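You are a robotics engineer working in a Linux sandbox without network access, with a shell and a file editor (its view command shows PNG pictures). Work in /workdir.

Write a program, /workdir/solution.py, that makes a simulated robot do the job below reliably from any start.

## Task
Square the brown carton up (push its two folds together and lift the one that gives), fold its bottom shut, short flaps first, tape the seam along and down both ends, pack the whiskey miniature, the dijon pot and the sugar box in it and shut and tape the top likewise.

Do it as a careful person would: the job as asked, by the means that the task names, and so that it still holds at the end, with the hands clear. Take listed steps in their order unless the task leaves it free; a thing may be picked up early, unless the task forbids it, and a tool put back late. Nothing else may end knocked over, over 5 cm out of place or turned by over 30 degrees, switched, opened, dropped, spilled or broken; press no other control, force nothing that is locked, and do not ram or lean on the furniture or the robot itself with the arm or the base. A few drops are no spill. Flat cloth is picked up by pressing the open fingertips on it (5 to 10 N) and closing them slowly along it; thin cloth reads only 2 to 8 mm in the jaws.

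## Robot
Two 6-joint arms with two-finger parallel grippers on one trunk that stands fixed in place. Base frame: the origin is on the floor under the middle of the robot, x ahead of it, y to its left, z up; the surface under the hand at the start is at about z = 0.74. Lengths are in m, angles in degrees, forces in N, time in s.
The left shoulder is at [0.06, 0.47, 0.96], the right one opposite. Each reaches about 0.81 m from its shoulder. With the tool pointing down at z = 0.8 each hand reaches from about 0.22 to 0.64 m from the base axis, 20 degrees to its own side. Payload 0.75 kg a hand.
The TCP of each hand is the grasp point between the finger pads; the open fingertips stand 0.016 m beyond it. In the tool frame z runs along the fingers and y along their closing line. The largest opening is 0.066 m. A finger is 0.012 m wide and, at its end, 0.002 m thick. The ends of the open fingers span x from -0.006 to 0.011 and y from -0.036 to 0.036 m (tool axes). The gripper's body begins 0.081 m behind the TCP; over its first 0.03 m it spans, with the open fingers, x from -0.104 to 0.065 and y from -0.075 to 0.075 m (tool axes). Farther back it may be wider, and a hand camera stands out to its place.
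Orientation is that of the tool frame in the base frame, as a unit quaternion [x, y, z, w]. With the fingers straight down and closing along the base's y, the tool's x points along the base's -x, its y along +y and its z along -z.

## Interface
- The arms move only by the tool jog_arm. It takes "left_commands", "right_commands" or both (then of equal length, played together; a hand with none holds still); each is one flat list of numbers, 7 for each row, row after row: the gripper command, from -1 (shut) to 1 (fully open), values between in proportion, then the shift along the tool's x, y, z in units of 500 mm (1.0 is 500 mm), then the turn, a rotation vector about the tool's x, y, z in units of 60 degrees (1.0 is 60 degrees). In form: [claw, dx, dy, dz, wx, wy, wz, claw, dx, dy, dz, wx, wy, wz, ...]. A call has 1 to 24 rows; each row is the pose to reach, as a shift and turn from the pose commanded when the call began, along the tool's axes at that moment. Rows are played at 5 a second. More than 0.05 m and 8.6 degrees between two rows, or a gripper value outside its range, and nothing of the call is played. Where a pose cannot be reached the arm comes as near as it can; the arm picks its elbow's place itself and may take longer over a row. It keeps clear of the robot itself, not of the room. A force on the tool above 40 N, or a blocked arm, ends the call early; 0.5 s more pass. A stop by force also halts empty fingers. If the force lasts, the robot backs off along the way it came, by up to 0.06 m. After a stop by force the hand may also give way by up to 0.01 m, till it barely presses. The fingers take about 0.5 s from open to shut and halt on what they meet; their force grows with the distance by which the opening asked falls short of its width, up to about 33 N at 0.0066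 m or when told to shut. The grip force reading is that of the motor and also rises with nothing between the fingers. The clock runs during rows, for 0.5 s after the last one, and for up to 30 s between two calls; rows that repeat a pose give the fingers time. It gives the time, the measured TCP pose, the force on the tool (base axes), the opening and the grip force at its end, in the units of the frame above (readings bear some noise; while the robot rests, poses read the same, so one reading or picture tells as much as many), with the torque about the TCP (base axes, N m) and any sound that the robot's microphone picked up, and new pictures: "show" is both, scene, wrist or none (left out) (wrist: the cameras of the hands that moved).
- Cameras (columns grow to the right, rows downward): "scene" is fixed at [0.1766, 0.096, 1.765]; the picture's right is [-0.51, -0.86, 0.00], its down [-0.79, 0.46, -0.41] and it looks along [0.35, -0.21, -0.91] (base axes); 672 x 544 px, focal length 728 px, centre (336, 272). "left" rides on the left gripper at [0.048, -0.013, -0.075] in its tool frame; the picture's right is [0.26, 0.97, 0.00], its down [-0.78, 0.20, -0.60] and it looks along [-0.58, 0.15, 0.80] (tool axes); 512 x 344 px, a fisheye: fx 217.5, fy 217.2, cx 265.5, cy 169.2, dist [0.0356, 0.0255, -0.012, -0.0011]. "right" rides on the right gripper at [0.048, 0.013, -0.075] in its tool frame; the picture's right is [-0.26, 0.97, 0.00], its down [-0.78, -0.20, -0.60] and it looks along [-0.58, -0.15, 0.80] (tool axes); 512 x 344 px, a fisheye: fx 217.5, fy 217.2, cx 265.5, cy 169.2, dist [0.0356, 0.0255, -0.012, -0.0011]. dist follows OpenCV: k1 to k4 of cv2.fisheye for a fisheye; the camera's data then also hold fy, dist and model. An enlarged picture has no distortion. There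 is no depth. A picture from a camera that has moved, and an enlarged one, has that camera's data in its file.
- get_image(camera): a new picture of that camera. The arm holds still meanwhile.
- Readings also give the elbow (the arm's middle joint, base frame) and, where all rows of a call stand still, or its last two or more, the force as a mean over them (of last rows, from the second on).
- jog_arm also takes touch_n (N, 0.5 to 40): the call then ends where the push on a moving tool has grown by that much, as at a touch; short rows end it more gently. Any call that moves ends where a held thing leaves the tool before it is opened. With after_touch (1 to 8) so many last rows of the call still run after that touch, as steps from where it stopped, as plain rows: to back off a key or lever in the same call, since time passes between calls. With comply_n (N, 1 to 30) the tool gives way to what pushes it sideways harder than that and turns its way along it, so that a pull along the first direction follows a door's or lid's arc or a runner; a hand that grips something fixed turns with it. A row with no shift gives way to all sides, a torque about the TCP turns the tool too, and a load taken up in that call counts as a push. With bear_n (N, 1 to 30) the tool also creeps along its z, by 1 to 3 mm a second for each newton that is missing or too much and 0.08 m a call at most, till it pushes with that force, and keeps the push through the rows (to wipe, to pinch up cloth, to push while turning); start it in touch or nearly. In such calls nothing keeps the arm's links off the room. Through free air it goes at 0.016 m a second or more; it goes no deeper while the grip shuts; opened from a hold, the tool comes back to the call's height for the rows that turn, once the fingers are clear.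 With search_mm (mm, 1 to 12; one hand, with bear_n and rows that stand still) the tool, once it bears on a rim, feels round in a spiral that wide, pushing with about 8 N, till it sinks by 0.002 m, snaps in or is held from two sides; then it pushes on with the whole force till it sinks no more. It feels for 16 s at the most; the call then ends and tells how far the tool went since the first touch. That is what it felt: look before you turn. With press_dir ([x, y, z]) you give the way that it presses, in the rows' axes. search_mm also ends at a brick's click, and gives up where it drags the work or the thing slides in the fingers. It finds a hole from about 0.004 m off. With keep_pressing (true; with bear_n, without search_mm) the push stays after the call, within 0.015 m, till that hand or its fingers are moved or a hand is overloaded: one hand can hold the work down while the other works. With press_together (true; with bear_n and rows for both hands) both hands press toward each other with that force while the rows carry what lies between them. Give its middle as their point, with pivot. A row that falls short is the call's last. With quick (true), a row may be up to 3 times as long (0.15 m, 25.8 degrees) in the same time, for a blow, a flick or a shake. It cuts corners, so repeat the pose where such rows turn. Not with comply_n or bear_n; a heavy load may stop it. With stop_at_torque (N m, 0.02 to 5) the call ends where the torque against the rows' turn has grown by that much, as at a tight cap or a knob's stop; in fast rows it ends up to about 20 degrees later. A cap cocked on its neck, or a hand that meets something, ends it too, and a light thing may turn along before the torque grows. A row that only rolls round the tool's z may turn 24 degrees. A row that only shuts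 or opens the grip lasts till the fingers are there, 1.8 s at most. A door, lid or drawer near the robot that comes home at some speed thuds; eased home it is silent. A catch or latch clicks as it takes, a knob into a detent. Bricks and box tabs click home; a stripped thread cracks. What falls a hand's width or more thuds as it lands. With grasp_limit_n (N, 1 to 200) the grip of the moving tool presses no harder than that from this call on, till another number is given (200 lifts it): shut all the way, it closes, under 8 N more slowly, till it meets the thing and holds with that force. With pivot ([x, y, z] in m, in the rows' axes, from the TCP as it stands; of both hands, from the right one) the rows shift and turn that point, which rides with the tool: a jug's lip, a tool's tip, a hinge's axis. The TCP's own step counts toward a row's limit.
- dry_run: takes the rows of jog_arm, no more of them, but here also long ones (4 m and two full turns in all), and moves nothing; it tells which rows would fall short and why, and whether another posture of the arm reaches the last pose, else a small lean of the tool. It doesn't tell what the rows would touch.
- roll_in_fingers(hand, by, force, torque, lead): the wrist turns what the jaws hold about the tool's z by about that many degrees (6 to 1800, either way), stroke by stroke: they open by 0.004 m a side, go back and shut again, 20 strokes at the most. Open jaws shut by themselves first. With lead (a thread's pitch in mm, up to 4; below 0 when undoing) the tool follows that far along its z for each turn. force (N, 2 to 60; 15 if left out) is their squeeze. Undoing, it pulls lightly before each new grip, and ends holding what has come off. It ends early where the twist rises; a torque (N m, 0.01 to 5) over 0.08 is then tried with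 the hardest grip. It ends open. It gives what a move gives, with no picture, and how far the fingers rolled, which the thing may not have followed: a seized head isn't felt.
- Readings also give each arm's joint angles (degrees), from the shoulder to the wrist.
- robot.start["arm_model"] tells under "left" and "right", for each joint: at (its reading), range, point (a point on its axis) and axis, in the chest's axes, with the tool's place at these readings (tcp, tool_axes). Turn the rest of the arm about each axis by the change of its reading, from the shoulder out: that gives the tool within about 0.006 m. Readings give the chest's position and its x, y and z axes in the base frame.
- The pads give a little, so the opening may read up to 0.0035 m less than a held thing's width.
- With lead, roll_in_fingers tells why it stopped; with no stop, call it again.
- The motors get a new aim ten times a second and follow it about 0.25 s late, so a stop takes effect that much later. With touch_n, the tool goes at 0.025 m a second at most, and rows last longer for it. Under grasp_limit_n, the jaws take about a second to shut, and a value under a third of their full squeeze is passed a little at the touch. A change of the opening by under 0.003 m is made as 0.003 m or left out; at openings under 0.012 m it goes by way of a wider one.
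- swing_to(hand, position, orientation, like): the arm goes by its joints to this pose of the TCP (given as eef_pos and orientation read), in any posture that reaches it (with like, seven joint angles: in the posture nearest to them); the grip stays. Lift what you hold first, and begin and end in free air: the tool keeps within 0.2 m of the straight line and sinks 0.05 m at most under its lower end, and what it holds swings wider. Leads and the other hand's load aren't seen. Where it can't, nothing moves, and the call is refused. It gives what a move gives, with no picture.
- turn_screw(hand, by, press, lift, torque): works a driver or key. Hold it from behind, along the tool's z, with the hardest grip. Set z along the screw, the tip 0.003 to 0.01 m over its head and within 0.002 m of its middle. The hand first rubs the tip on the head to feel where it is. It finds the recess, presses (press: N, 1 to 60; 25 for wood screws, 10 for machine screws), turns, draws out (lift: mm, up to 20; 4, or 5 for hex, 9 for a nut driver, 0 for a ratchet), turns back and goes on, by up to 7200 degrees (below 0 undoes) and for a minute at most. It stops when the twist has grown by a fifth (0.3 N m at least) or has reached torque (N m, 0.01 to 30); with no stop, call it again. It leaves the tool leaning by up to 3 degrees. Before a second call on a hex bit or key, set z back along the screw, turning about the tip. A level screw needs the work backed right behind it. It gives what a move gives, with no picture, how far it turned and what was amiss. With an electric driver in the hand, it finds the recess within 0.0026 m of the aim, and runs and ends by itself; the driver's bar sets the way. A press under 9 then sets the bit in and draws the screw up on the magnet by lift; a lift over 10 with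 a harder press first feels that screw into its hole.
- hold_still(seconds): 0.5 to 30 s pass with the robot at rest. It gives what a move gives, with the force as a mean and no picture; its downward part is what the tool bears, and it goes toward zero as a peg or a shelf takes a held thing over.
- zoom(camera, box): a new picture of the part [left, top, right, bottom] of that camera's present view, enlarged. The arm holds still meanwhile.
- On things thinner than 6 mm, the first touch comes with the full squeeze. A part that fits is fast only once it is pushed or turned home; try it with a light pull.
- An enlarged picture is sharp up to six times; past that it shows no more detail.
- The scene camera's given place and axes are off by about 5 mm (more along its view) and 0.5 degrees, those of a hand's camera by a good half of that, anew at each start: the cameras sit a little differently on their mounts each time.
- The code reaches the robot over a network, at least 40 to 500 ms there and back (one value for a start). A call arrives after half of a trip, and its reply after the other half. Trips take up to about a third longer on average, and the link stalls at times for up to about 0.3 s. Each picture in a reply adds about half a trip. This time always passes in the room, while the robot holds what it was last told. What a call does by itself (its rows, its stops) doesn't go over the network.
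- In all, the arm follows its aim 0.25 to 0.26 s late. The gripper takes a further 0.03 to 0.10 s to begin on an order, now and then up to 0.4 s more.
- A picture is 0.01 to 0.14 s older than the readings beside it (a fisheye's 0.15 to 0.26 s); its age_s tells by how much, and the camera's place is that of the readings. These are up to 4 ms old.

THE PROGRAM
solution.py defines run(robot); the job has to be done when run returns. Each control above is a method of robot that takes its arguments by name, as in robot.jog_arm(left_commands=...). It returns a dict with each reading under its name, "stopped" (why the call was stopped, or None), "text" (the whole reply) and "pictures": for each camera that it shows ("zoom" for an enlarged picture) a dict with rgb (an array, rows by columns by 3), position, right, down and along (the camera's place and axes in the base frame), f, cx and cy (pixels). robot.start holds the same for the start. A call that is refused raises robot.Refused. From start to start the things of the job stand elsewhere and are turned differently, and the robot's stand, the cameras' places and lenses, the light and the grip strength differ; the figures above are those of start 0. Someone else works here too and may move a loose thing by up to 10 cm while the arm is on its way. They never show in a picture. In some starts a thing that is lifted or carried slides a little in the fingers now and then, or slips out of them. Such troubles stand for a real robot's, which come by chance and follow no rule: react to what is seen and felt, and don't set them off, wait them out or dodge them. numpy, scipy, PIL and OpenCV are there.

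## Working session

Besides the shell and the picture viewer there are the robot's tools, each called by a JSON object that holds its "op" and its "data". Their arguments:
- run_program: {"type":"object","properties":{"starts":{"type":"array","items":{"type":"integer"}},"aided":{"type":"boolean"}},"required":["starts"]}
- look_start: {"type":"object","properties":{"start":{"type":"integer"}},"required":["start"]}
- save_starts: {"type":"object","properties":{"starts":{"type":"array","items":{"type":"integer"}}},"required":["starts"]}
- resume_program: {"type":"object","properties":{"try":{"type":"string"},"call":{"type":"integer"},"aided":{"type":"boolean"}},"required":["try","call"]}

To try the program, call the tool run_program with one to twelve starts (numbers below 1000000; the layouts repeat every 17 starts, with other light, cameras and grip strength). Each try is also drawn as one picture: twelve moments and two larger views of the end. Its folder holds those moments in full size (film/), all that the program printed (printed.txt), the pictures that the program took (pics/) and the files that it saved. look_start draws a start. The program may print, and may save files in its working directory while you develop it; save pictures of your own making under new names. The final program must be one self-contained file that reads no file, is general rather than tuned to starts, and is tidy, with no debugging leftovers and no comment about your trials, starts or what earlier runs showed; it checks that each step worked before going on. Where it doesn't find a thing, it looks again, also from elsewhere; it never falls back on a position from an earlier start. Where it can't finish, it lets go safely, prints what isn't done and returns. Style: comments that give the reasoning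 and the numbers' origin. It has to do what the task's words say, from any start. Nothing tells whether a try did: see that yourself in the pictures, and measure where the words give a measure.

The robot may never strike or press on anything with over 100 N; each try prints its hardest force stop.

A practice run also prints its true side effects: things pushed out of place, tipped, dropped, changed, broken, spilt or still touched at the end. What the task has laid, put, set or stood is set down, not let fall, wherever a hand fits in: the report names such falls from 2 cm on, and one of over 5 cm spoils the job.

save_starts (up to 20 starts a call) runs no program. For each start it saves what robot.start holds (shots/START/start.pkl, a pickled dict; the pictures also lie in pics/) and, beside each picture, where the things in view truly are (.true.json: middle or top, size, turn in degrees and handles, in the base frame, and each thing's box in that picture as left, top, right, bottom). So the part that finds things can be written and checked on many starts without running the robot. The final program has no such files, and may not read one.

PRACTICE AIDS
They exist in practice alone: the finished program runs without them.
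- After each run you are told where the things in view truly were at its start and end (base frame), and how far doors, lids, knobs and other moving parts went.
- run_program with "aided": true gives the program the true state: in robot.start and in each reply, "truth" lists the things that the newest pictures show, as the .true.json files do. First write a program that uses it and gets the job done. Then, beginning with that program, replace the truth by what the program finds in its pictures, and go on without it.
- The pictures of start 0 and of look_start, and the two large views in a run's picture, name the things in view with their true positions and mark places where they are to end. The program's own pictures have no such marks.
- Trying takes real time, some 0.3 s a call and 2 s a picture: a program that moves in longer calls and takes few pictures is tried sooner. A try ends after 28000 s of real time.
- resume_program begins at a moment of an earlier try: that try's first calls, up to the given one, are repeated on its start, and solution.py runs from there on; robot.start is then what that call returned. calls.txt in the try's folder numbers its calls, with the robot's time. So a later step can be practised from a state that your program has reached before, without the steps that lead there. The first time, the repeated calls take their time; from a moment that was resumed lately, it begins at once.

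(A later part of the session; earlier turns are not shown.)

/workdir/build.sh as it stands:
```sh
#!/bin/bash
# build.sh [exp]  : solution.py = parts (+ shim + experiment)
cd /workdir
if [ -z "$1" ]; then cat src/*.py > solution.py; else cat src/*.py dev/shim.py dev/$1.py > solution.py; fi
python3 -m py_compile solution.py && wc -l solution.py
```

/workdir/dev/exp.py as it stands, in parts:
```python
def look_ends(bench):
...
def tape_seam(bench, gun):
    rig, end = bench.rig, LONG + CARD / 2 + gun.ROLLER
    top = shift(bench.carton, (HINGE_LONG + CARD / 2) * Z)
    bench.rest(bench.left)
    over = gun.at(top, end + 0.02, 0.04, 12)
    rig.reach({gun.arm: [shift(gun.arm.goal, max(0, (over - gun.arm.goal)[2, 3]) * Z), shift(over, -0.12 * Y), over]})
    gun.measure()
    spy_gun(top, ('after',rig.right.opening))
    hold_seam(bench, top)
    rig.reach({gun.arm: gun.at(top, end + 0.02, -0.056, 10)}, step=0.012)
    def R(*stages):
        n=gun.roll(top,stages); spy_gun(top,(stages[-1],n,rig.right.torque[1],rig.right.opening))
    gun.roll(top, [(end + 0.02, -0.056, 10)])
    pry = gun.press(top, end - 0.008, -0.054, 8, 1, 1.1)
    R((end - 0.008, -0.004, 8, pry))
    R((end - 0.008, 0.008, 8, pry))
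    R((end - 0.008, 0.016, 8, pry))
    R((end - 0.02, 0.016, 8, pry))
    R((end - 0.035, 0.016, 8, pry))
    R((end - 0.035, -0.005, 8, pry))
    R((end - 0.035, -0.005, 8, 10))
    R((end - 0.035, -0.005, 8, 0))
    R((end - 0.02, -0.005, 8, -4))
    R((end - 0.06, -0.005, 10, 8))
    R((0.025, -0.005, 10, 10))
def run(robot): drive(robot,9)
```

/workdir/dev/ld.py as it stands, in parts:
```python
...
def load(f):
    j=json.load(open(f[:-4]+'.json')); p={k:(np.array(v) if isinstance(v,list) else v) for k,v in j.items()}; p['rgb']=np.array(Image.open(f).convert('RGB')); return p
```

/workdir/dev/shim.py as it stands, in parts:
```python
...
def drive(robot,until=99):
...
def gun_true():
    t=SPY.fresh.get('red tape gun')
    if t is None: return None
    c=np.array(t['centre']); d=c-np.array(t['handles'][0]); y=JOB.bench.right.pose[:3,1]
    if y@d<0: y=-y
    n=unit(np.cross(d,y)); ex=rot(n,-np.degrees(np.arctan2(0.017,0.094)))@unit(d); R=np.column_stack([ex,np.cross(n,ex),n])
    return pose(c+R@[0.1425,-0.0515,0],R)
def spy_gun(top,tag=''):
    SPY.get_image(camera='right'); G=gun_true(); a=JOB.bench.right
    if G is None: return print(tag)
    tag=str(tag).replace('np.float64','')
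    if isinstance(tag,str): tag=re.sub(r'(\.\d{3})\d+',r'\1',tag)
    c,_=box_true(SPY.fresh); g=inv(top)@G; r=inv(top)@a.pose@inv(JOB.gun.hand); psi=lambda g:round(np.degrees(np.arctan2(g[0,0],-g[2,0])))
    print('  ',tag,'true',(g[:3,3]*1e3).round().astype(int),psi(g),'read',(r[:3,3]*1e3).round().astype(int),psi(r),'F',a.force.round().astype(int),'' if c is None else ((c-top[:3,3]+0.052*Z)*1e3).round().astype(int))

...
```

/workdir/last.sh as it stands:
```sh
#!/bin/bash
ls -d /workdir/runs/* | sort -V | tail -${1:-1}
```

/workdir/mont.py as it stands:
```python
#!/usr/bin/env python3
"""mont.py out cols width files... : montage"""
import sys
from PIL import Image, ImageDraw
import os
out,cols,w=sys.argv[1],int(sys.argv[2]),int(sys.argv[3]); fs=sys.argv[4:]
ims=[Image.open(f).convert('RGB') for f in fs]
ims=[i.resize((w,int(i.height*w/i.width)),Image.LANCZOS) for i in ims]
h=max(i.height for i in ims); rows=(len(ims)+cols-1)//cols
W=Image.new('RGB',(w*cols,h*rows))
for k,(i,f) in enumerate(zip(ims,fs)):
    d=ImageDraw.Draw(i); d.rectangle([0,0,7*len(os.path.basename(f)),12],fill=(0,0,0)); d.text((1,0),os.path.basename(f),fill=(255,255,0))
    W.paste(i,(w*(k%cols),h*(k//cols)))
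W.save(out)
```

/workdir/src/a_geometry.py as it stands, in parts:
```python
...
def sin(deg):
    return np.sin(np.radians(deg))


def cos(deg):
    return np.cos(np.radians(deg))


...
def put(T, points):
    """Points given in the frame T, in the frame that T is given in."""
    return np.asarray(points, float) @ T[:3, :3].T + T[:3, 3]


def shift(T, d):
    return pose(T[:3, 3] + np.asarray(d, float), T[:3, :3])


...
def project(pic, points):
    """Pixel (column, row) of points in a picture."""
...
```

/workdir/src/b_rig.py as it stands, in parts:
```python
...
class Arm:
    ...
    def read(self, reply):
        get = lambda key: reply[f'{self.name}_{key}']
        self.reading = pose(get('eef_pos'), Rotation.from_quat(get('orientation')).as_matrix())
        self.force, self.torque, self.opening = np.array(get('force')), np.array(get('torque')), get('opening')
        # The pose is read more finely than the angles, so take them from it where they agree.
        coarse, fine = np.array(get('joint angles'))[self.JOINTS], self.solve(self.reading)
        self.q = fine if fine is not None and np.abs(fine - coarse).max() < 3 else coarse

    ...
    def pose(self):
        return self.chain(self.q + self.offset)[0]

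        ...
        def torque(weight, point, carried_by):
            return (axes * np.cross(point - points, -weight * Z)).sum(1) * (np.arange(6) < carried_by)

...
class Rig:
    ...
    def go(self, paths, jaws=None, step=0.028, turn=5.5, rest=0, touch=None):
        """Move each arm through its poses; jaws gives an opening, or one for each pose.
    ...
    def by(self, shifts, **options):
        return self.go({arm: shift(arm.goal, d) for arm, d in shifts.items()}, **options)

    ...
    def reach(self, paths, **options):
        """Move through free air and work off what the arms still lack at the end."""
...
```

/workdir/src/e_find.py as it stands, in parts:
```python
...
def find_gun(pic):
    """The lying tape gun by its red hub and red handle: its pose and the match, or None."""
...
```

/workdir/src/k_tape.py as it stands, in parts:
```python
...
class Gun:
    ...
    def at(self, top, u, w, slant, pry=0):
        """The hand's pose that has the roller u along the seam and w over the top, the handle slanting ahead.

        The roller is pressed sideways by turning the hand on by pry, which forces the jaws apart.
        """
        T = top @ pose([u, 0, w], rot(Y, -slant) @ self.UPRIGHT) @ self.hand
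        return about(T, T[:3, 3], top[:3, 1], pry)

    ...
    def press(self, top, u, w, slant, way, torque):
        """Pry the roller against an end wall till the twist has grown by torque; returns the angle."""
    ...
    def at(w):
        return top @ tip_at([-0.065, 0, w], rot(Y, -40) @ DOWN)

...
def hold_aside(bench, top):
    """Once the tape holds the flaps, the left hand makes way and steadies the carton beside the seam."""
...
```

{"op": "resume_program", "data": {"try": "081_start19", "call": 563, "aided": true}}

```text
start 19: the program ran to its end; ended at 830 s after 44 calls; force stops 0; side effects: parcel back bottom is still touched; parcel gun is still touched; picture: runs/088_start19/film.png
truly, at the start (base frame, m): brown carton middle [0.321, -0.087, 0.754], turned -90.0 degrees; whiskey miniature middle [0.225, 0.2, 0.792], turned -15.0 degrees; brown carton inside top [0.277, -0.087, 0.825], turned -90.0 degrees; dijon pot middle [0.394, 0.209, 0.785], turned -51.0 degrees; sugar box middle [0.505, 0.086, 0.791], turned -151.0 degrees; brown carton left wall middle [0.321, -0.057, 0.76], turned to 2.0 degrees (shut 90.0, open 0.0); brown carton left top flap middle [0.404, -0.056, 0.76], turned to 0.0 degrees (shut 90.0, open 0.0); brown carton front top flap middle [0.408, -0.087, 0.754], turned to 0.0 degrees (shut 90.0, open 0.0); grey packing board middle [0.347, -0.157, 0.746], turned -90.0 degrees; brown carton left bottom flap middle [0.239, -0.057, 0.76], turned to 0.0 degrees (shut 90.0, open 0.0); brown carton back wall middle [0.322, -0.227, 0.763], turned to 178.0 degrees (shut 90.0, open 0.0); brown carton front bottom flap middle [0.235, -0.087, 0.754], turned to 0.0 degrees (shut 90.0, open 0.0); brown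 carton back top flap middle [0.408, -0.226, 0.763], turned to 0.0 degrees (shut 90.0, open 0.0); brown carton back bottom flap middle [0.236, -0.227, 0.763], turned to 0.0 degrees (shut 90.0, open 0.0); carton leaflet middle [0.671, -0.151, 0.873], turned -88.0 degrees; red tape gun middle [0.347, -0.472, 0.781], turned 0.0 degrees
truly, at the end (base frame, m): brown carton middle [0.369, -0.12, 0.873], turned 3.0 degrees; whiskey miniature middle [0.313, 0.458, 0.78], turned -15.0 degrees; dijon pot middle [0.435, 0.456, 0.773], turned -51.0 degrees; sugar box middle [0.555, 0.452, 0.779], turned -141.0 degrees; brown carton left bottom flap middle [0.3, -0.053, 0.92], turned to 90.2 degrees (shut 90.0, open 0.0); brown carton left wall middle [0.265, -0.054, 0.873], turned to 88.6 degrees (shut 90.0, open 0.0); brown carton front bottom flap middle [0.367, -0.085, 0.924], turned to 90.3 degrees (shut 90.0, open 0.0); brown carton back bottom flap middle [0.366, -0.012, 0.924], turned to 90.4 degrees (shut 90.0, open 0.0); red tape gun middle [0.396, -0.052, 1.068], turned -177.0 degrees; brown carton back wall middle [0.364, 0.023, 0.873], turned to 91.4 degrees (shut 90.0, open 0.0); brown carton right bottom flap middle [0.432, -0.044, 0.92], turned to 90.0 degrees (shut 90.0, open 0.0); brown carton left top flap middle [0.265, -0.054, 0.791], turned to 0.0 degrees (shut 90.0, open 0.0); brown carton right wall middle [0.468, -0.043, 0.873], turned to 88.6 degrees (shut 90.0, open 0.0); brown carton back top flap middle [0.364, 0.023, 0.787], turned to 1.4 degrees (shut 90.0, open 0.0); grey packing board middle [0.347, -0.157, 0.746], turned -90.0 degrees; carton leaflet middle [0.671, -0.151, 0.873], turned -88.0 degrees
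truly, parts that move: brown carton left wall turns from 90 (shut) to 0 (open) degrees: 2 at the start, 2 to 88.9 on the way, 88.6 at the end; brown carton left top flap turns from 90 (shut) to 0 (open) degrees: 0 at the start, 0 to 0 on the way, 0 at the end; brown carton front top flap turns from 90 (shut) to 0 (open) degrees: 0 at the start, 0 to 0 on the way, 0 at the end; brown carton left bottom flap turns from 90 (shut) to 0 (open) degrees: 0 at the start, 0 to 90.2 on the way, 90.2 at the end; brown carton back wall turns from 90 (shut) to 0 (open) degrees: 178 at the start, 91.1 to 178 on the way, 91.4 at the end; brown carton front bottom flap turns from 90 (shut) to 0 (open) degrees: 0 at the start, 0 to 90.4 on the way, 90.3 at the end; brown carton back top flap turns from 90 (shut) to 0 (open) degrees: 0 at the start, 0 to 1.4 on the way, 1.4 at the end; brown carton back bottom flap turns from 90 (shut) to 0 (open) degrees: 0 at the start, 0 to 90.4 on the way, 90.4 at the end
gun q 0.54
   ('after', 0.021) true [131  11  38] 12 read [133  10  40] 11 F [ 8  3 -2] [-4 -1  0]
14 -0.94;17 -0.89;20 -0.98;23 -1.15;   ((0.107, -0.004, 8, np.int64(23)), 2, (-0.8), 0.026) true [110  -3 -12] 8 read [48 -6  6] -11 F [ 8  2 -8] [-4 -1  0]
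   ((0.107, 0.008, 8, np.int64(23)), 0, (-0.35), 0.026) true [104  -3   6] 6 read [42 -4 26] -12 F [ 4  0 -8] [-4 -1  0]
   ((0.107, 0.016, 8, np.int64(23)), 0, (-0.25), 0.026) true [99  0 13] 5 read [40 -4 32] -13 F [ 4  0 -8] [-4 -1  0]
   ((0.095, 0.016, 8, np.int64(23)), 0, (-0.02), 0.021) true [16  7 21] -14 read [20 -2 31] -14 F [14  6 -4] [-4  0  0]
   ((0.080, 0.016, 8, np.int64(23)), 0, (-0.01), 0.021) true [ 1  5 21] -14 read [ 5 -2 31] -14 F [13  7 -4] [-4  0  0]
   ((0.080, -0.005, 8, np.int64(23)), 1, (0.3), 0.021) true [-5 10 13] -15 read [ 1  2 21] -15 F [0 1 4] [-4  0  0]
   ((0.080, -0.005, 8, 10), 1, (0.71), 0.022) true [20  9 13] -7 read [37  5 16] -4 F [3 2 0] [-4  0  0]
   ((0.080, -0.005, 8, 0), 1, (0.63), 0.023) true [44  1 12] 0 read [73  5 16] 7 F [8 5 5] [-4  0  0]
   ((0.095, -0.005, 8, -4), 0, (0.85), 0.024) true [207  -2  37] 20 read [101   6  14] 10 F [-10  -2   4] [-4  0  0]
   ((0.055, -0.005, 10, 8), 2, (0.2), 0.024) true [141 -10  20] 13 read [28  2  9] 2 F [11  5  2] [-3  0  0]
   ((0.025, -0.005, 10, 10), 1, (0.23), 0.024) true [-47  -4  11] -9 read [-9  2  8] 0 F [10  4  0] [-3  0  0]
D8#607
```

```bash
cd /workdir && ls runs/088_start19 runs/088_start19/film | head -40; cat lastpics.sh
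```

```text
runs/088_start19:
calls.txt
film
film.png
friction.pkl
pics
printed.txt
solution.py

runs/088_start19/film:
00_774s.png
01_774s.png
02_788s.png
03_788s.png
04_788s.png
05_788s.png
06_830s.png
07_830s.png
08_830s.png
09_830s.png
10_830s.png
11_830s.png
#!/bin/bash
# lastpics.sh n cols width [pattern]
D=${RUN:-$(/workdir/last.sh)}
python3 /workdir/mont.py /workdir/v/a.png ${2:-3} ${3:-520} $(ls $D/pics/*.png | grep -E "${4:-.}" | tail -${1:-3})
tail -1 $D/calls.txt
```

View /workdir/runs/088_start19/film.png

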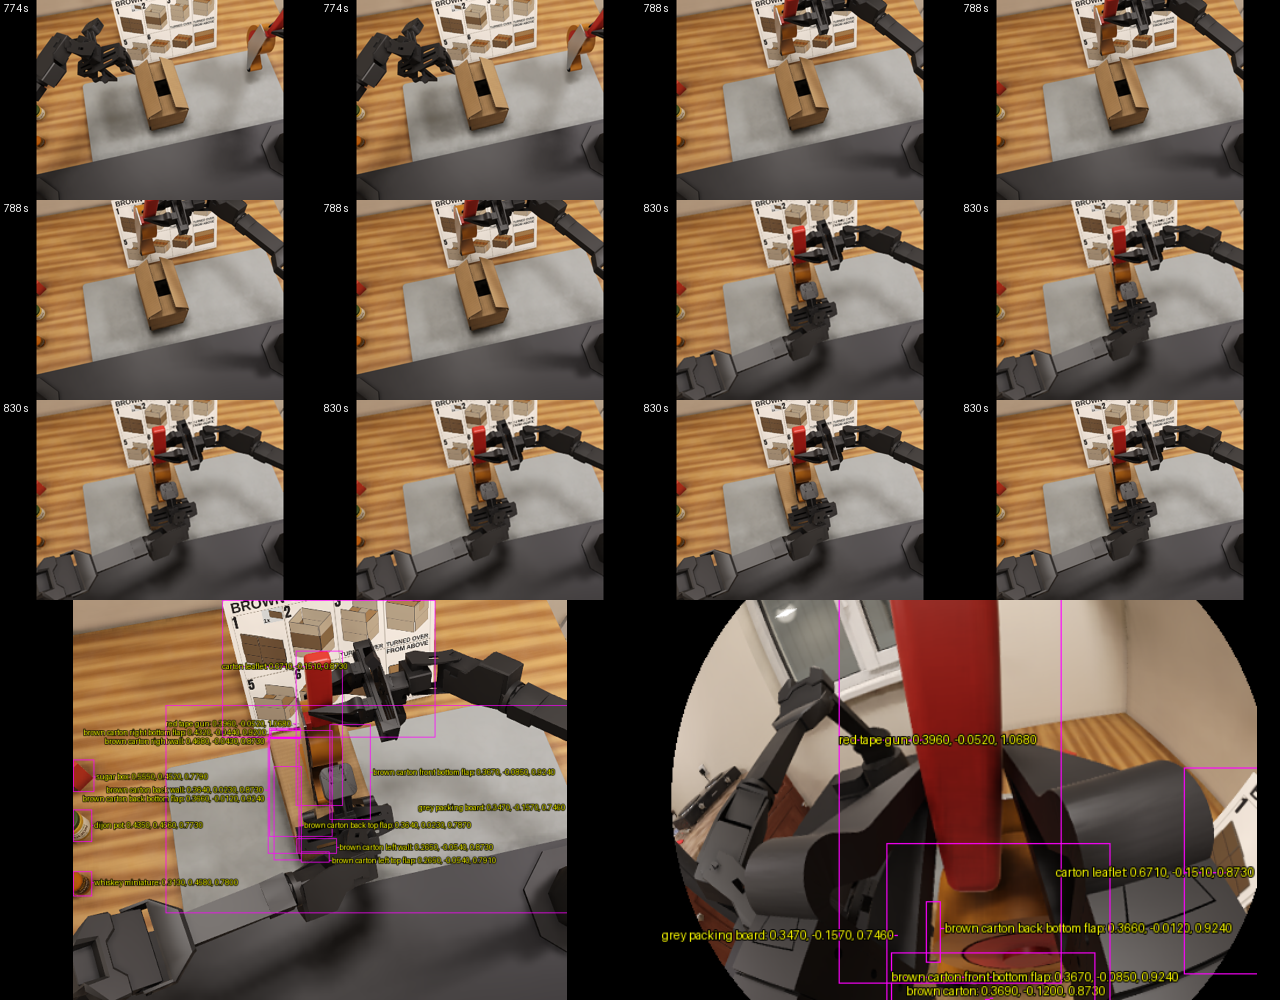

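```bash
cd /workdir && python3 - <<'EOF'
s=open('dev/exp.py').read()
a=s.index("    R((end - 0.008, -0.004, 8, pry))")
s=s[:a]+'''    R((end - 0.008, -0.004, 8, pry))
    R((end - 0.008, 0.005, 8, pry))
    R((end - 0.004, 0.008, 0, 0))
    R((end - 0.004, 0.022, -8), (end - 0.024, 0.022, -8))
    R((end - 0.024, -0.003, -8))
    R((end - 0.06, -0.003, -8))
    R((0.025, -0.003, -8))
    hold_aside(bench, top)
    R((-0.03, -0.003, -8))
    R((-0.085, -0.003, -8))
    R((-0.1, -0.003, -8))
    R((-0.1, 0.03, -8))
    R((-end - 0.01, 0.02, 30), (-end - 0.01, -0.005, 50))
    pry = gun.press(top, -end + 0.006, -0.008, 50, -1, 0.9)
    R((-end + 0.006, -0.008, 50, pry))
    R((-end + 0.006, -0.056, 50, pry))
    R((-end + 0.006, -0.056, 50, 5))
    for k in (0.06, 0.09, 0.11, 0.13):
        R((-end - k * cos(35), -0.05 + k * sin(35), np.interp(k, [0.02, 0.1], [50, 20])))
        if 'snap' in ' '.join(rig.heard):
            break
    rig.go({gun.arm: [gun.at(top, -0.17, 0.04, 10), shift(gun.at(top, -0.05, 0.05, 5), -0.2 * Y)]})
    rig.by({bench.left: 0.05 * Z + 0.02 * Y})
def run(robot): drive(robot,9) and look_ends(JOB.bench)
'''
open('dev/exp.py','w').write(s)
EOF
./build.sh exp
```

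```text
1975 solution.py
```

{"op": "resume_program", "data": {"try": "081_start19", "call": 563, "aided": true}}

```text
start 19: the program crashed; ended at 901 s after 84 calls; force stops 1, the hardest at 40 N; side effects: parcel gun is still touched; picture: runs/089_start19/film.png
truly, at the start (base frame, m): brown carton middle [0.321, -0.087, 0.754], turned -90.0 degrees; whiskey miniature middle [0.225, 0.2, 0.792], turned -15.0 degrees; brown carton inside top [0.277, -0.087, 0.825], turned -90.0 degrees; dijon pot middle [0.394, 0.209, 0.785], turned -51.0 degrees; sugar box middle [0.505, 0.086, 0.791], turned -151.0 degrees; brown carton left wall middle [0.321, -0.057, 0.76], turned to 2.0 degrees (shut 90.0, open 0.0); brown carton left top flap middle [0.404, -0.056, 0.76], turned to 0.0 degrees (shut 90.0, open 0.0); brown carton front top flap middle [0.408, -0.087, 0.754], turned to 0.0 degrees (shut 90.0, open 0.0); grey packing board middle [0.347, -0.157, 0.746], turned -90.0 degrees; brown carton left bottom flap middle [0.239, -0.057, 0.76], turned to 0.0 degrees (shut 90.0, open 0.0); brown carton back wall middle [0.322, -0.227, 0.763], turned to 178.0 degrees (shut 90.0, open 0.0); brown carton front bottom flap middle [0.235, -0.087, 0.754], turned to 0.0 degrees (shut 90.0, open 0.0); brown carton back top flap middle [0.408, -0.226, 0.763], turned to 0.0 degrees (shut 90.0, open 0.0); brown carton back bottom flap middle [0.236, -0.227, 0.763], turned to 0.0 degrees (shut 90.0, open 0.0); carton leaflet middle [0.671, -0.151, 0.873], turned -88.0 degrees; red tape gun middle [0.347, -0.472, 0.781], turned 0.0 degrees
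truly, at the end (base frame, m): brown carton middle [0.287, -0.087, 0.878], turned -29.0 degrees; whiskey miniature middle [0.313, 0.458, 0.78], turned -15.0 degrees; brown carton inside top [0.32, -0.023, 0.923], turned -29.0 degrees; dijon pot middle [0.435, 0.456, 0.773], turned -51.0 degrees; sugar box middle [0.555, 0.452, 0.779], turned -141.0 degrees; brown carton back bottom flap middle [0.341, 0.015, 0.95], turned to 52.8 degrees (shut 90.0, open 0.0); brown carton front bottom flap middle [0.297, -0.062, 0.952], turned to 48.5 degrees (shut 90.0, open 0.0); red tape gun middle [0.356, -0.25, 1.075], turned 30.0 degrees; brown carton right bottom flap middle [0.378, -0.055, 0.93], turned to 87.3 degrees (shut 90.0, open 0.0); brown carton left bottom flap middle [0.262, 0.009, 0.923], turned to 87.0 degrees (shut 90.0, open 0.0); brown carton right wall middle [0.412, -0.073, 0.883], turned to 89.5 degrees (shut 90.0, open 0.0); brown carton left wall middle [0.233, 0.025, 0.873], turned to 89.5 degrees (shut 90.0, open 0.0); brown carton right top flap middle [0.415, -0.076, 0.801], turned to 0.1 degrees (shut 90.0, open 0.0); brown carton front top flap middle [0.291, -0.089, 0.792], turned to -0.2 degrees (shut 90.0, open 0.0); grey packing board middle [0.347, -0.157, 0.746], turned -90.0 degrees; carton leaflet middle [0.671, -0.151, 0.873], turned -88.0 degrees
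truly, parts that move: brown carton left wall turns from 90 (shut) to 0 (open) degrees: 2 at the start, 2 to 89.5 on the way, 89.5 at the end; brown carton left top flap turns from 90 (shut) to 0 (open) degrees: 0 at the start, 0 to 0.3 on the way, 0.3 at the end; brown carton front top flap turns from 90 (shut) to 0 (open) degrees: 0 at the start, -0.2 to 3.9 on the way, -0.2 at the end; brown carton left bottom flap turns from 90 (shut) to 0 (open) degrees: 0 at the start, 0 to 90 on the way, 87 at the end; brown carton back wall turns from 90 (shut) to 0 (open) degrees: 178 at the start, 90.5 to 178 on the way, 90.5 at the end; brown carton front bottom flap turns from 90 (shut) to 0 (open) degrees: 0 at the start, 0 to 85.7 on the way, 48.5 at the end; brown carton back top flap turns from 90 (shut) to 0 (open) degrees: 0 at the start, -3.4 to 1.8 on the way, 1.4 at the end; brown carton back bottom flap turns from 90 (shut) to 0 (open) degrees: 0 at the start, 0 to 90.3 on the way, 52.8 at the end
 -18  -31] 47 read [-129   -1  -10] 49 F [ 1 -1  2] [-87  79   0]
-14 0.13;-17 0.09;-20 0.06;-23 0.12;-26 0.07;-29 0.06;-32 0.07;-35 0.09;   ((-0.109, -0.008, 50, np.int64(-35)), 0, (0.47), 0.022) true [-23 -26  79] 82 read [-45  -2  87] 84 F [ 0 -1  2] [-87  78   0]
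   ((-0.109, -0.056, 50, np.int64(-35)), 0, (0.46), 0.022) true [-22 -25  30] 82 read [-44  -2  40] 84 F [1 0 3] [-87  78   0]
   ((-0.109, -0.056, 50, 5), 0, (-1.16), 0.027) true [-38 -27   3] 70 read [-106    7  -42] 51 F [ 1  0 -2] [-87  78   0]
   (((-0.164), (-0.015), (35.0)), 0, (0.2), 0.025) true [-74 -17  12] 42 read [-166    0  -19] 35 F [  1   2 -11] [-87  78   0]
   (((-0.189), (0.001), (23.750)), 0, (0.23), 0.024) true [-83 -11  18] 34 read [-189   -1   -1] 24 F [  1   2 -11] [-87  78   0]
   (((-0.205), (0.013), (20.0)), 0, (0.21), 0.024) true [-234   -5  -30] 11 read [-207   -1   10] 20 F [  2   2 -11] [-87  78   0]
   (((-0.222), (0.024), (20.0)), 0, (0.2), 0.023) true [-251   -2  -19] 11 read [-224   -1   22] 20 F [  3   1 -10] [-87  78   0]
D8#636
  [stop] 647 stopped in row 14 (left hand): the force on the tool passed its limit at 40 N (the reading
Traceback (most recent call last):
  File "solution.py", line 1975, in run
    def run(robot): drive(robot,9) and look_ends(JOB.bench)
                                       ~~~~~~~~~^^^^^^^^^^^
  File "solution.py", line 1933, in look_ends
    bench.rig.travel({left:V},{left:OPEN},top[2,3]+0.03); pic=bench.sight.picture('left'); u=project(pic,target)
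    ~~~~~~~~~~~~~~~~^^^^^^^^^^^^^^^^^^^^^^^^^^^^^^^^^^^^
  File "solution.py", line 446, in travel
    self.go({arm: [arm.above(arm.chain(a + (b - a) * (k + 1) / count)[0], height) for k in range(count)]
    ~~~~~~~^^^^^^^^^^^^^^^^^^^^^^^^^^^^^^^^^^^^^^^^^^^^^^^^^^^^^^^^^^^^^^^^^^^^^^^^^^^^^^^^^^^^^^^^^^^^^
  File "solution.py", line 1903, in go_
    r=_go(self,*a,**k)
  File "solution.py", line 406, in go
    raise Trouble(why or short.group(0))
<run_path>.Trouble: stopped in row 14 (left hand): the force on the tool passed its limit at 40 N (the readings are from after the stop); the commanded pose is now the measured one
```

```bash
cd /workdir && head -22 runs/089_start19/printed.txt | cut -c1-170
```

```text
gun q 0.53
   ('after', 0.021) true [131  11  40] 12 read [134  12  41] 11 F [17  9 -3] [-4 -1  0]
14 -0.87;17 -0.9;20 -1.0;23 -1.12;   ((0.107, -0.004, 8, np.int64(23)), 2, (-0.75), 0.026) true [109  -1 -10] 8 read [46 -5  8] -11 F [  5   1 -11] [-4 -1  0]
   ((0.107, 0.005, 8, np.int64(23)), 0, (-0.38), 0.026) true [103  -1   6] 6 read [42 -4 24] -12 F [ 3  0 -6] [-4 -1  0]
   ((0.111, 0.008, 0, 0), 0, (0.16), 0.021) true [112   2   0] 1 read [112  -2  10] 0 F [-14  -6  -6] [-4 -1  0]
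   ((0.091, 0.022, -8), 0, (-0.33), 0.021) true [100  -1  12] -5 read [101  -4  23] -6 F [21  9  0] [-4 -1  0]
   ((0.091, -0.003, -8), 0, (-0.43), 0.022) true [110  -1 -14] -2 read [103  -2  -2] -6 F [ 4  1 -2] [-4 -1  0]
   ((0.055, -0.003, -8), 0, (-0.66), 0.024) true [110  -4 -22] 7 read [71 -6 -5] -5 F [19  7 -4] [-4 -1  0]
   ((0.025, -0.003, -8), 1, (-0.89), 0.026) true [110  -4 -23] 15 read [43 -7 -5] -4 F [18  6 -3] [-4 -1  0]
   ((-0.03, -0.003, -8), 0, (-0.63), 0.024) true [ 24   6 -30] 6 read [-14  -4  -5] -5 F [16  6 -4] [-87  79   0]
   ((-0.085, -0.003, -8), 0, (-1.14), 0.028) true [ 23   0 -29] 19 read [-60  -6  -7] -3 F [17  6 -6] [-88  79   0]
   ((-0.1, -0.003, -8), 0, (-1.4), 0.030) true [ 25   1 -27] 23 read [-70  -6  -7] -2 F [20  6 -5] [-88  79   0]
   ((-0.1, 0.03, -8), 0, (-0.94), 0.030) true [16  0  6] 22 read [-77  -5  26] -3 F [  6  -1 -10] [-88  79   0]
   ((-0.125, -0.005, 50), 0, (0.41), 0.022) true [-116  -18  -31] 47 read [-129   -1  -10] 49 F [ 1 -1  2] [-87  79   0]
-14 0.13;-17 0.09;-20 0.06;-23 0.12;-26 0.07;-29 0.06;-32 0.07;-35 0.09;   ((-0.109, -0.008, 50, np.int64(-35)), 0, (0.47), 0.022) true [-23 -26  79] 82 read [-45  -2  87
   ((-0.109, -0.056, 50, np.int64(-35)), 0, (0.46), 0.022) true [-22 -25  30] 82 read [-44  -2  40] 84 F [1 0 3] [-87  78   0]
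   ((-0.109, -0.056, 50, 5), 0, (-1.16), 0.027) true [-38 -27   3] 70 read [-106    7  -42] 51 F [ 1  0 -2] [-87  78   0]
   (((-0.164), (-0.015), (35.0)), 0, (0.2), 0.025) true [-74 -17  12] 42 read [-166    0  -19] 35 F [  1   2 -11] [-87  78   0]
   (((-0.189), (0.001), (23.750)), 0, (0.23), 0.024) true [-83 -11  18] 34 read [-189   -1   -1] 24 F [  1   2 -11] [-87  78   0]
   (((-0.205), (0.013), (20.0)), 0, (0.21), 0.024) true [-234   -5  -30] 11 read [-207   -1   10] 20 F [  2   2 -11] [-87  78   0]
   (((-0.222), (0.024), (20.0)), 0, (0.2), 0.023) true [-251   -2  -19] 11 read [-224   -1   22] 20 F [  3   1 -10] [-87  78   0]
D8#636
```

```bash
cd /workdir && python3 - <<'EOF'
s=open('dev/exp.py').read()
a=s.index("    R((end - 0.008, -0.004, 8, pry))")
s=s[:a]+'''    def H(*stages):
        rig.heard=[]; rig.reach({gun.arm:[gun.at(top,*s) for s in stages]},step=0.008); spy_gun(top,('H',stages[-1],rig.heard,rig.right.torque[1],rig.right.opening))
    R((end - 0.008, 0.003, 8, pry))
    H((end - 0.004, 0.008, 4, 0), (end - 0.004, 0.03, 2), (0.07, 0.03, -3), (0.07, 0.022, -3))
    R((0.07, -0.003, -3))
    R((0.09, -0.003, -3))
    R((0.025, -0.003, -3))
    hold_aside(bench, top)
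    R((-0.03, -0.003, -3))
    R((-0.085, -0.003, -3))
    R((-0.11, -0.003, -3))
    R((-end - 0.012, -0.003, -3))
    H((-end - 0.015, -0.012, 50))
    pry = gun.press(top, -end + 0.006, -0.012, 50, -1, 0.9)
    R((-end + 0.006, -0.012, 50, pry))
    R((-end + 0.006, -0.056, 50, pry))
    R((-end + 0.006, -0.056, 50, 5))
    for k in (0.06, 0.09, 0.11, 0.13):
        R((-end - k * cos(35), -0.05 + k * sin(35), np.interp(k, [0.02, 0.1], [50, 20])))
        if 'snap' in ' '.join(rig.heard):
            break
    rig.go({gun.arm: [gun.at(top, -0.17, 0.04, 10), shift(gun.at(top, -0.05, 0.05, 5), -0.2 * Y)]})
    rig.by({bench.left: 0.05 * Z + 0.02 * Y})
def run(robot): drive(robot,9) and look_ends(JOB.bench)
'''
open('dev/exp.py','w').write(s)
s=open('dev/shim.py').read()
s=s.replace("tag=str(tag).replace('np.float64','')","tag=re.sub(r'np.\\w+64|[()]','',str(tag))")
open('dev/shim.py','w').write(s)
EOF
./build.sh exp
```

```text
1975 solution.py
```

{"op": "resume_program", "data": {"try": "081_start19", "call": 563, "aided": true}}

```text
start 19: the program ran to its end; ended at 901 s after 91 calls; force stops 0; side effects: parcel gun is still touched; picture: runs/090_start19/film.png
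truly, at the start (base frame, m): brown carton middle [0.321, -0.087, 0.754], turned -90.0 degrees; whiskey miniature middle [0.225, 0.2, 0.792], turned -15.0 degrees; brown carton inside top [0.277, -0.087, 0.825], turned -90.0 degrees; dijon pot middle [0.394, 0.209, 0.785], turned -51.0 degrees; sugar box middle [0.505, 0.086, 0.791], turned -151.0 degrees; brown carton left wall middle [0.321, -0.057, 0.76], turned to 2.0 degrees (shut 90.0, open 0.0); brown carton left top flap middle [0.404, -0.056, 0.76], turned to 0.0 degrees (shut 90.0, open 0.0); brown carton front top flap middle [0.408, -0.087, 0.754], turned to 0.0 degrees (shut 90.0, open 0.0); grey packing board middle [0.347, -0.157, 0.746], turned -90.0 degrees; brown carton left bottom flap middle [0.239, -0.057, 0.76], turned to 0.0 degrees (shut 90.0, open 0.0); brown carton back wall middle [0.322, -0.227, 0.763], turned to 178.0 degrees (shut 90.0, open 0.0); brown carton front bottom flap middle [0.235, -0.087, 0.754], turned to 0.0 degrees (shut 90.0, open 0.0); brown carton back top flap middle [0.408, -0.226, 0.763], turned to 0.0 degrees (shut 90.0, open 0.0); brown carton back bottom flap middle [0.236, -0.227, 0.763], turned to 0.0 degrees (shut 90.0, open 0.0); carton leaflet middle [0.671, -0.151, 0.873], turned -88.0 degrees; red tape gun middle [0.347, -0.472, 0.781], turned 0.0 degrees
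truly, at the end (base frame, m): brown carton middle [0.372, -0.119, 0.873], turned 4.0 degrees; brown carton inside top [0.367, -0.048, 0.918], turned 4.0 degrees; dijon pot middle [0.435, 0.456, 0.773], turned -51.0 degrees; sugar box middle [0.555, 0.452, 0.779], turned -141.0 degrees; red tape gun middle [0.355, -0.248, 1.106], turned 37.0 degrees; brown carton back bottom flap middle [0.368, -0.011, 0.924], turned to 90.3 degrees (shut 90.0, open 0.0); brown carton left bottom flap middle [0.303, -0.053, 0.92], turned to 90.0 degrees (shut 90.0, open 0.0); brown carton front bottom flap middle [0.369, -0.084, 0.924], turned to 90.2 degrees (shut 90.0, open 0.0); brown carton right bottom flap middle [0.435, -0.042, 0.92], turned to 90.0 degrees (shut 90.0, open 0.0); brown carton back wall middle [0.366, 0.024, 0.873], turned to 91.5 degrees (shut 90.0, open 0.0); brown carton left wall middle [0.267, -0.054, 0.873], turned to 88.5 degrees (shut 90.0, open 0.0); brown carton right wall middle [0.47, -0.041, 0.873], turned to 88.5 degrees (shut 90.0, open 0.0); brown carton back top flap middle [0.366, 0.023, 0.787], turned to 1.5 degrees (shut 90.0, open 0.0); brown carton left top flap middle [0.267, -0.054, 0.791], turned to 0.0 degrees (shut 90.0, open 0.0); grey packing board middle [0.347, -0.157, 0.746], turned -90.0 degrees; carton leaflet middle [0.671, -0.151, 0.873], turned -88.0 degrees
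truly, parts that move: brown carton left wall turns from 90 (shut) to 0 (open) degrees: 2 at the start, 2 to 88.9 on the way, 88.5 at the end; brown carton left top flap turns from 90 (shut) to 0 (open) degrees: 0 at the start, 0 to 0 on the way, 0 at the end; brown carton front top flap turns from 90 (shut) to 0 (open) degrees: 0 at the start, 0 to 1.6 on the way, 0.1 at the end; brown carton left bottom flap turns from 90 (shut) to 0 (open) degrees: 0 at the start, 0 to 90.3 on the way, 90 at the end; brown carton back wall turns from 90 (shut) to 0 (open) degrees: 178 at the start, 91.1 to 178 on the way, 91.5 at the end; brown carton front bottom flap turns from 90 (shut) to 0 (open) degrees: 0 at the start, 0 to 90.3 on the way, 90.2 at the end; brown carton back top flap turns from 90 (shut) to 0 (open) degrees: 0 at the start, -0.9 to 1.7 on the way, 1.5 at the end; brown carton back bottom flap turns from 90 (shut) to 0 (open) degrees: 0 at the start, 0 to 90.4 on the way, 90.3 at the end
gun q 0.52
   'after', 0.021 true [132  12  41] 12 read [134  12  40] 11 F [-4 -2 -8] [-4 -1  0]
14 -0.84;17 -0.82;20 -0.94;23 -0.99;26 -1.05;29 -1.34;   0.107, 0.003, 8, 29, 2, -0.68, 0.028 true [102  -1   8] 6 read [28 -4 35] -17 F [ 4  1 -6] [-4 -2  0]
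   'H', 0.07, 0.022, -3, ['rip'], 0.28, 0.021 true [66 -2 13] -3 read [72 -1 23] -3 F [4 2 4] [-4 -2  0]
   0.07, -0.003, -3, 1, 0.63, 0.023 true [41 -7 12] -10 read [70  2 14] -3 F [ 4  3 12] [-4 -2  0]
   0.09, -0.003, -3, 1, 0.68, 0.024 true [194  -8   1] 6 read [86  0  8] -3 F [-12  -5   0] [-4 -2  0]
   0.025, -0.003, -3, 2, 0.43, 0.024 true [135 -10   4] 7 read [27 -1  8] -2 F [12  5  3] [-4 -1  0]
   -0.03, -0.003, -3, 2, 0.47, 0.024 true [80 -9  4] 7 read [-29   0   8] -2 F [10  4  4] [-4 -3  0]
   -0.085, -0.003, -3, 1, 0.16, 0.024 true [-121  -10   -5] -12 read [-82  -4  -7] -2 F [ 9  5 -3] [-3 -3  0]
   -0.11, -0.003, -3, 0, 0.06, 0.022 true [-120   -8   -9] -4 read [-104   -2   -3] -1 F [10  4  0] [-3 -3  0]
   -0.127, -0.003, -3, 0, -0.15, 0.021 true [-121   -8  -11] 0 read [-117   -3   -3] 0 F [8 5 1] [-3 -3  0]
   'H', -0.130, -0.012, 50, ['rip, snap, rip, snap'], 0.33, 0.021 true [-129   -5  -16] 50 read [-132    2  -12] 50 F [  1   1 -13] [-3 -3  0]
-14 0.73;-17 0.84;-20 0.86;-23 1.28;   -0.109, -0.012, 50, -23, 0, 1.53, 0.028 true [-33   0  98] 66 read [-71   4  38] 68 F [-6  0  1] [-2 -3  0]
   -0.109, -0.056, 50, -23, 1, 1.43, 0.028 true [-34  -1  55] 67 read [-71   5  -5] 69 F [-5  1  3] [-1 -3  0]
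   -0.109, -0.056, 50, 5, 0, 0.27, 0.026 true [-49  -2  -6] 50 read [-120    0  -64] 45 F [  0   1 -14] [-1 -3  0]
   -0.164, -0.015, 35.0, 0, 0.27, 0.025 true [-79  -2  39] 43 read [-164    1  -14] 36 F [  1   2 -13] [-1 -3  0]
D8#631
```

```bash
cd /workdir && python3 - <<'EOF'
s=open('dev/shim.py').read()
s=s.replace("    if y@d<0: y=-y\n","    if np.cross(d,y)@JOB.bench.right.pose[:3,2]>0: y=-y\n")
open('dev/shim.py','w').write(s)
EOF
ls runs/090_start19/pics | tail -7; python3 mont.py v/a.png 3 500 $(ls runs/090_start19/pics/*zoom*.png | tail -3)
```

```text
704_left.png
705_zoom.json
705_zoom.png
710_left.json
710_left.png
711_zoom.json
711_zoom.png
```

View /workdir/v/a.png

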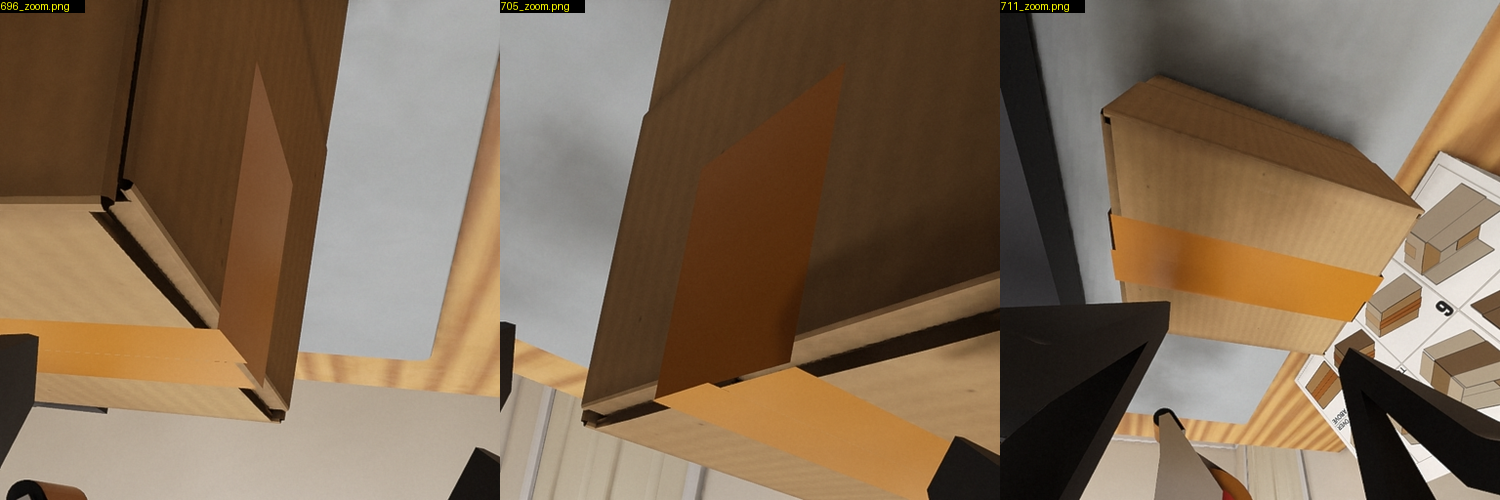

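```bash
cd /workdir && ls runs/081_start19/pics | grep right.png | tail -30 | tr '\n' ' '; sed -n '540,563p' runs/081_start19/calls.txt | cut -c1-60 | tr '\n' ';'; ls v | head -50 | tr '\n' ' '
```

```text
602_right.png 627_right.png 640_right.png 642_right.png 644_right.png 646_right.png 648_right.png 654_right.png 656_right.png 658_right.png 660_right.png 662_right.png 664_right.png 666_right.png 668_right.png 540 735.8 s get_image;541 736.0 s get_image;542 736.1 s get_image;543 741.2 s hold_still;544 742.0 s jog_arm;545 745.4 s jog_arm;546 746.2 s jog_arm;547 747.0 s jog_arm;548 747.8 s jog_arm;549 747.9 s get_image;550 749.7 s jog_arm;551 751.5 s jog_arm;552 752.7 s jog_arm;553 753.5 s jog_arm;554 754.4 s jog_arm;555 755.2 s jog_arm;556 756.0 s jog_arm;557 759.0 s jog_arm;558 760.6 s jog_arm;559 764.6 s jog_arm;560 768.6 s jog_arm;561 772.6 s jog_arm;562 773.8 s jog_arm;563 774.9 s hold_still;a.png b.png c10.png c3.png c30.png c40.png m0.png m12.png m6.png o0.png o1.png o2.png o3.png o4.png o5.png o6.png o7.png o8.png 
```

```bash
cd /workdir && cat dev/ld.py; cat dev/rect.py | head -20; python3 - <<'EOF'
exec(open('dev/ld.py').read())
import cv2
pic=load('runs/081_start19/pics/627_right.png')
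T=find_gun(pic)[0]; print(T.round(3))
xs=np.arange(-0.31,0.08,0.0004); ys=np.arange(0.14,-0.08,-0.0004)
P=np.stack([*np.meshgrid(xs,ys),np.zeros((len(ys),len(xs)))+0.02],-1)
u=project(pic,put(T,P)).astype(np.float32)
im=cv2.remap(pic['rgb'],u[...,0],u[...,1],cv2.INTER_CUBIC)
for x in np.arange(-0.3,0.08,0.05):
    c=int((x+0.31)/0.0004); cv2.line(im,(c,0),(c,len(ys)),(0,0,255),1)
for y in np.arange(-0.05,0.14,0.05):
    r=int((0.14-y)/0.0004); cv2.line(im,(0,r),(len(xs),r),(0,0,255),1)
cv2.imwrite('v/a.png',im[...,::-1])
EOF
```

```text
import sys,glob,os,json
exec(open('/workdir/solution.py').read())
from PIL import Image
def job(k=-1,pat='*'):
    f=sorted(glob.glob('/workdir/state/job/'+pat),key=os.path.getmtime)[k]; print(f)
    return Unpick(open(f,'rb')).load()
def load(f):
    j=json.load(open(f[:-4]+'.json')); p={k:(np.array(v) if isinstance(v,list) else v) for k,v in j.items()}; p['rgb']=np.array(Image.open(f).convert('RGB')); return p
import sys; sys.path.insert(0,'/workdir/dev')
from base import *
def rect(p,c,half,z,res=0.0005,grid=0.02):
    """top view: up = +x, left = +y"""
    hx,hy=half
    xs=c[0]+np.arange(hx,-hx,-res); ys=c[1]+np.arange(hy,-hy,-res)
    P=np.stack([*np.meshgrid(xs,ys,indexing='ij'),np.full((len(xs),len(ys)),z)],-1)
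    u=project(p,P).astype(np.float32)
    im=cv2.remap(p['rgb'],u[...,0],u[...,1],cv2.INTER_CUBIC)
    if grid:
        for k in range(-20,21):
            r=int(round((hx-k*grid)/res)); q=int(round((hy-k*grid)/res))
            col=(0,255,255) if k==0 else (0,160,255)
            if 0<=r<im.shape[0]: im[r,::4]=col; cv2.putText(im,f'{k*grid*1000:.0f}',(0,r),0,0.35,(255,255,0))
            if 0<=q<im.shape[1]: im[::4,q]=col; cv2.putText(im,f'{k*grid*1000:.0f}',(q,10),0,0.35,(255,255,0))
    return im
def save(im,f='/workdir/v/a.png'): cv2.imwrite(f,im[...,::-1])Traceback (most recent call last):
  File "<stdin>", line 4, in <module>
TypeError: 'NoneType' object is not subscriptable
```

View /workdir/v/a.png

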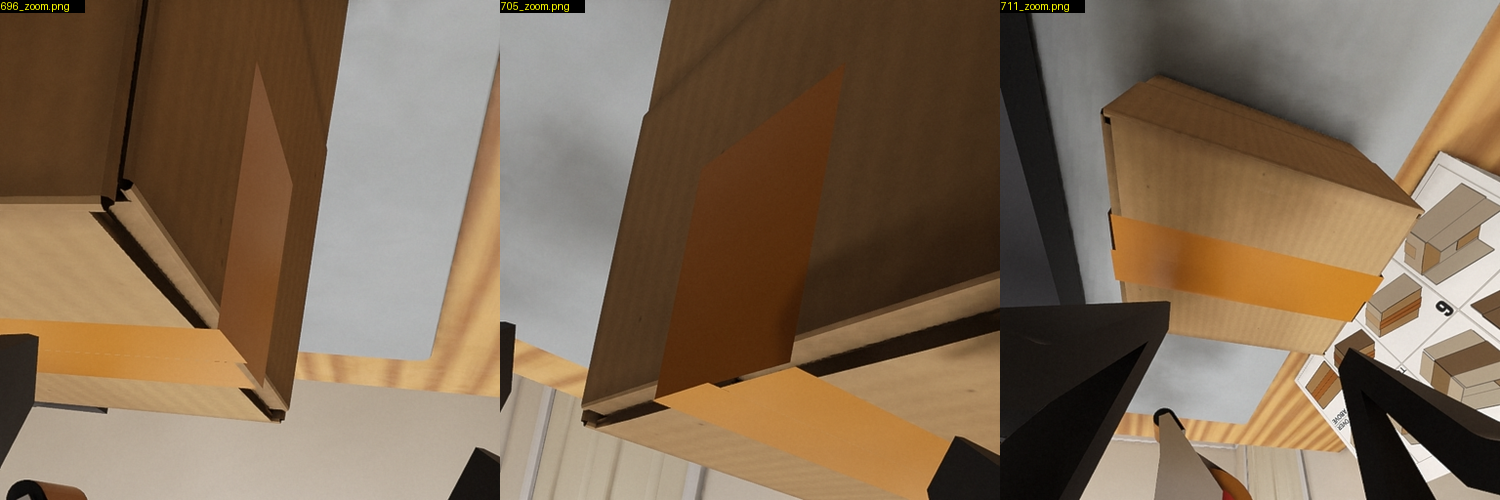

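```bash
cd /workdir && python3 - <<'EOF'
exec(open('dev/ld.py').read())
import cv2
for n in (602,):
    pic=load(f'runs/081_start19/pics/{n}_right.png')
    r=find_gun(pic)
    if r is None:
        for f in sorted(glob.glob('runs/081_start19/pics/*right.png'))+sorted(glob.glob('runs/076_start19/pics/*right.png'))[::-1]:
            pic=load(f); r=find_gun(pic)
            if r and r[1]>0.6: print(f); break
T=r[0]
xs=np.arange(-0.31,0.08,0.0004); ys=np.arange(0.14,-0.08,-0.0004)
P=np.stack([*np.meshgrid(xs,ys),np.zeros((len(ys),len(xs)))+0.02],-1)
u=project(pic,put(T,P)).astype(np.float32)
im=cv2.remap(pic['rgb'],u[...,0],u[...,1],cv2.INTER_CUBIC)
for x in np.arange(-0.3,0.08,0.05):
    c=int((x+0.31)/0.0004); cv2.line(im,(c,0),(c,len(ys)),(0,0,255),1)
for y in np.arange(-0.05,0.14,0.05):
    r=int((0.14-y)/0.0004); cv2.line(im,(0,r),(len(xs),r),(0,0,255),1)
cv2.imwrite('v/a.png',im[...,::-1])
EOF
```

```text
(no output)
```

View /workdir/v/a.png

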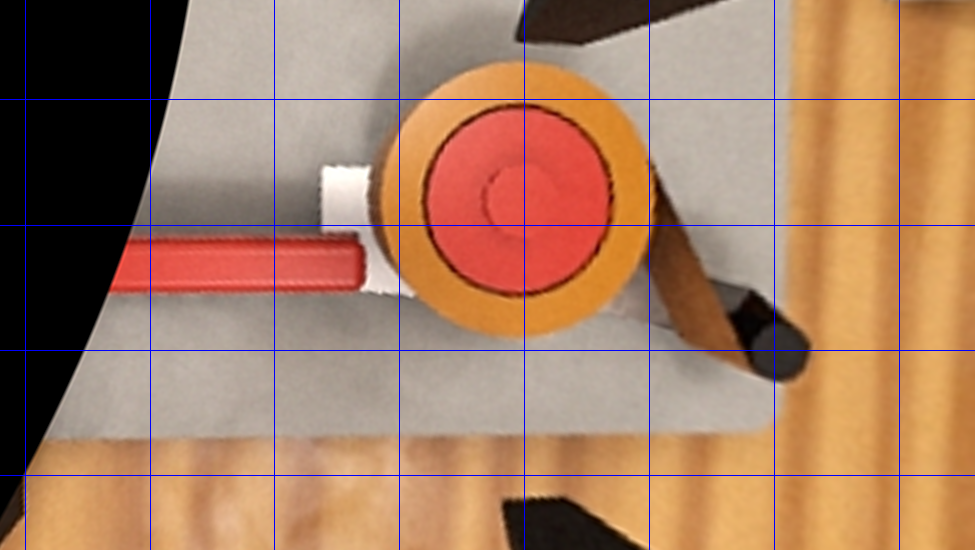

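```bash
cd /workdir && python3 - <<'EOF'
s=open('dev/exp.py').read()
a=s.index("    H((end - 0.004, 0.008, 4, 0)"); b=s.index("    pry = gun.press(top, -end + 0.006")
s=s[:a]+'''    H((end - 0.004, 0.008, 4, 0), (end - 0.004, 0.03, 2), (0.075, 0.03, 3), (0.075, 0.024, 3))
    R((0.075, -0.002, 3))
    R((0.09, -0.002, 3))
    R((0.025, -0.002, 3))
    hold_aside(bench, top)
    R((-0.03, -0.002, 3))
    R((-0.07, -0.002, 3))
    R((-0.11, 0.0, 3))
    R((-end - 0.022, 0.004, 5))
    H((-end - 0.022, 0.004, 40), (-end - 0.015, -0.012, 50))
'''+s[b:]
open('dev/exp.py','w').write(s)
EOF
./build.sh exp
```

```text
1975 solution.py
```

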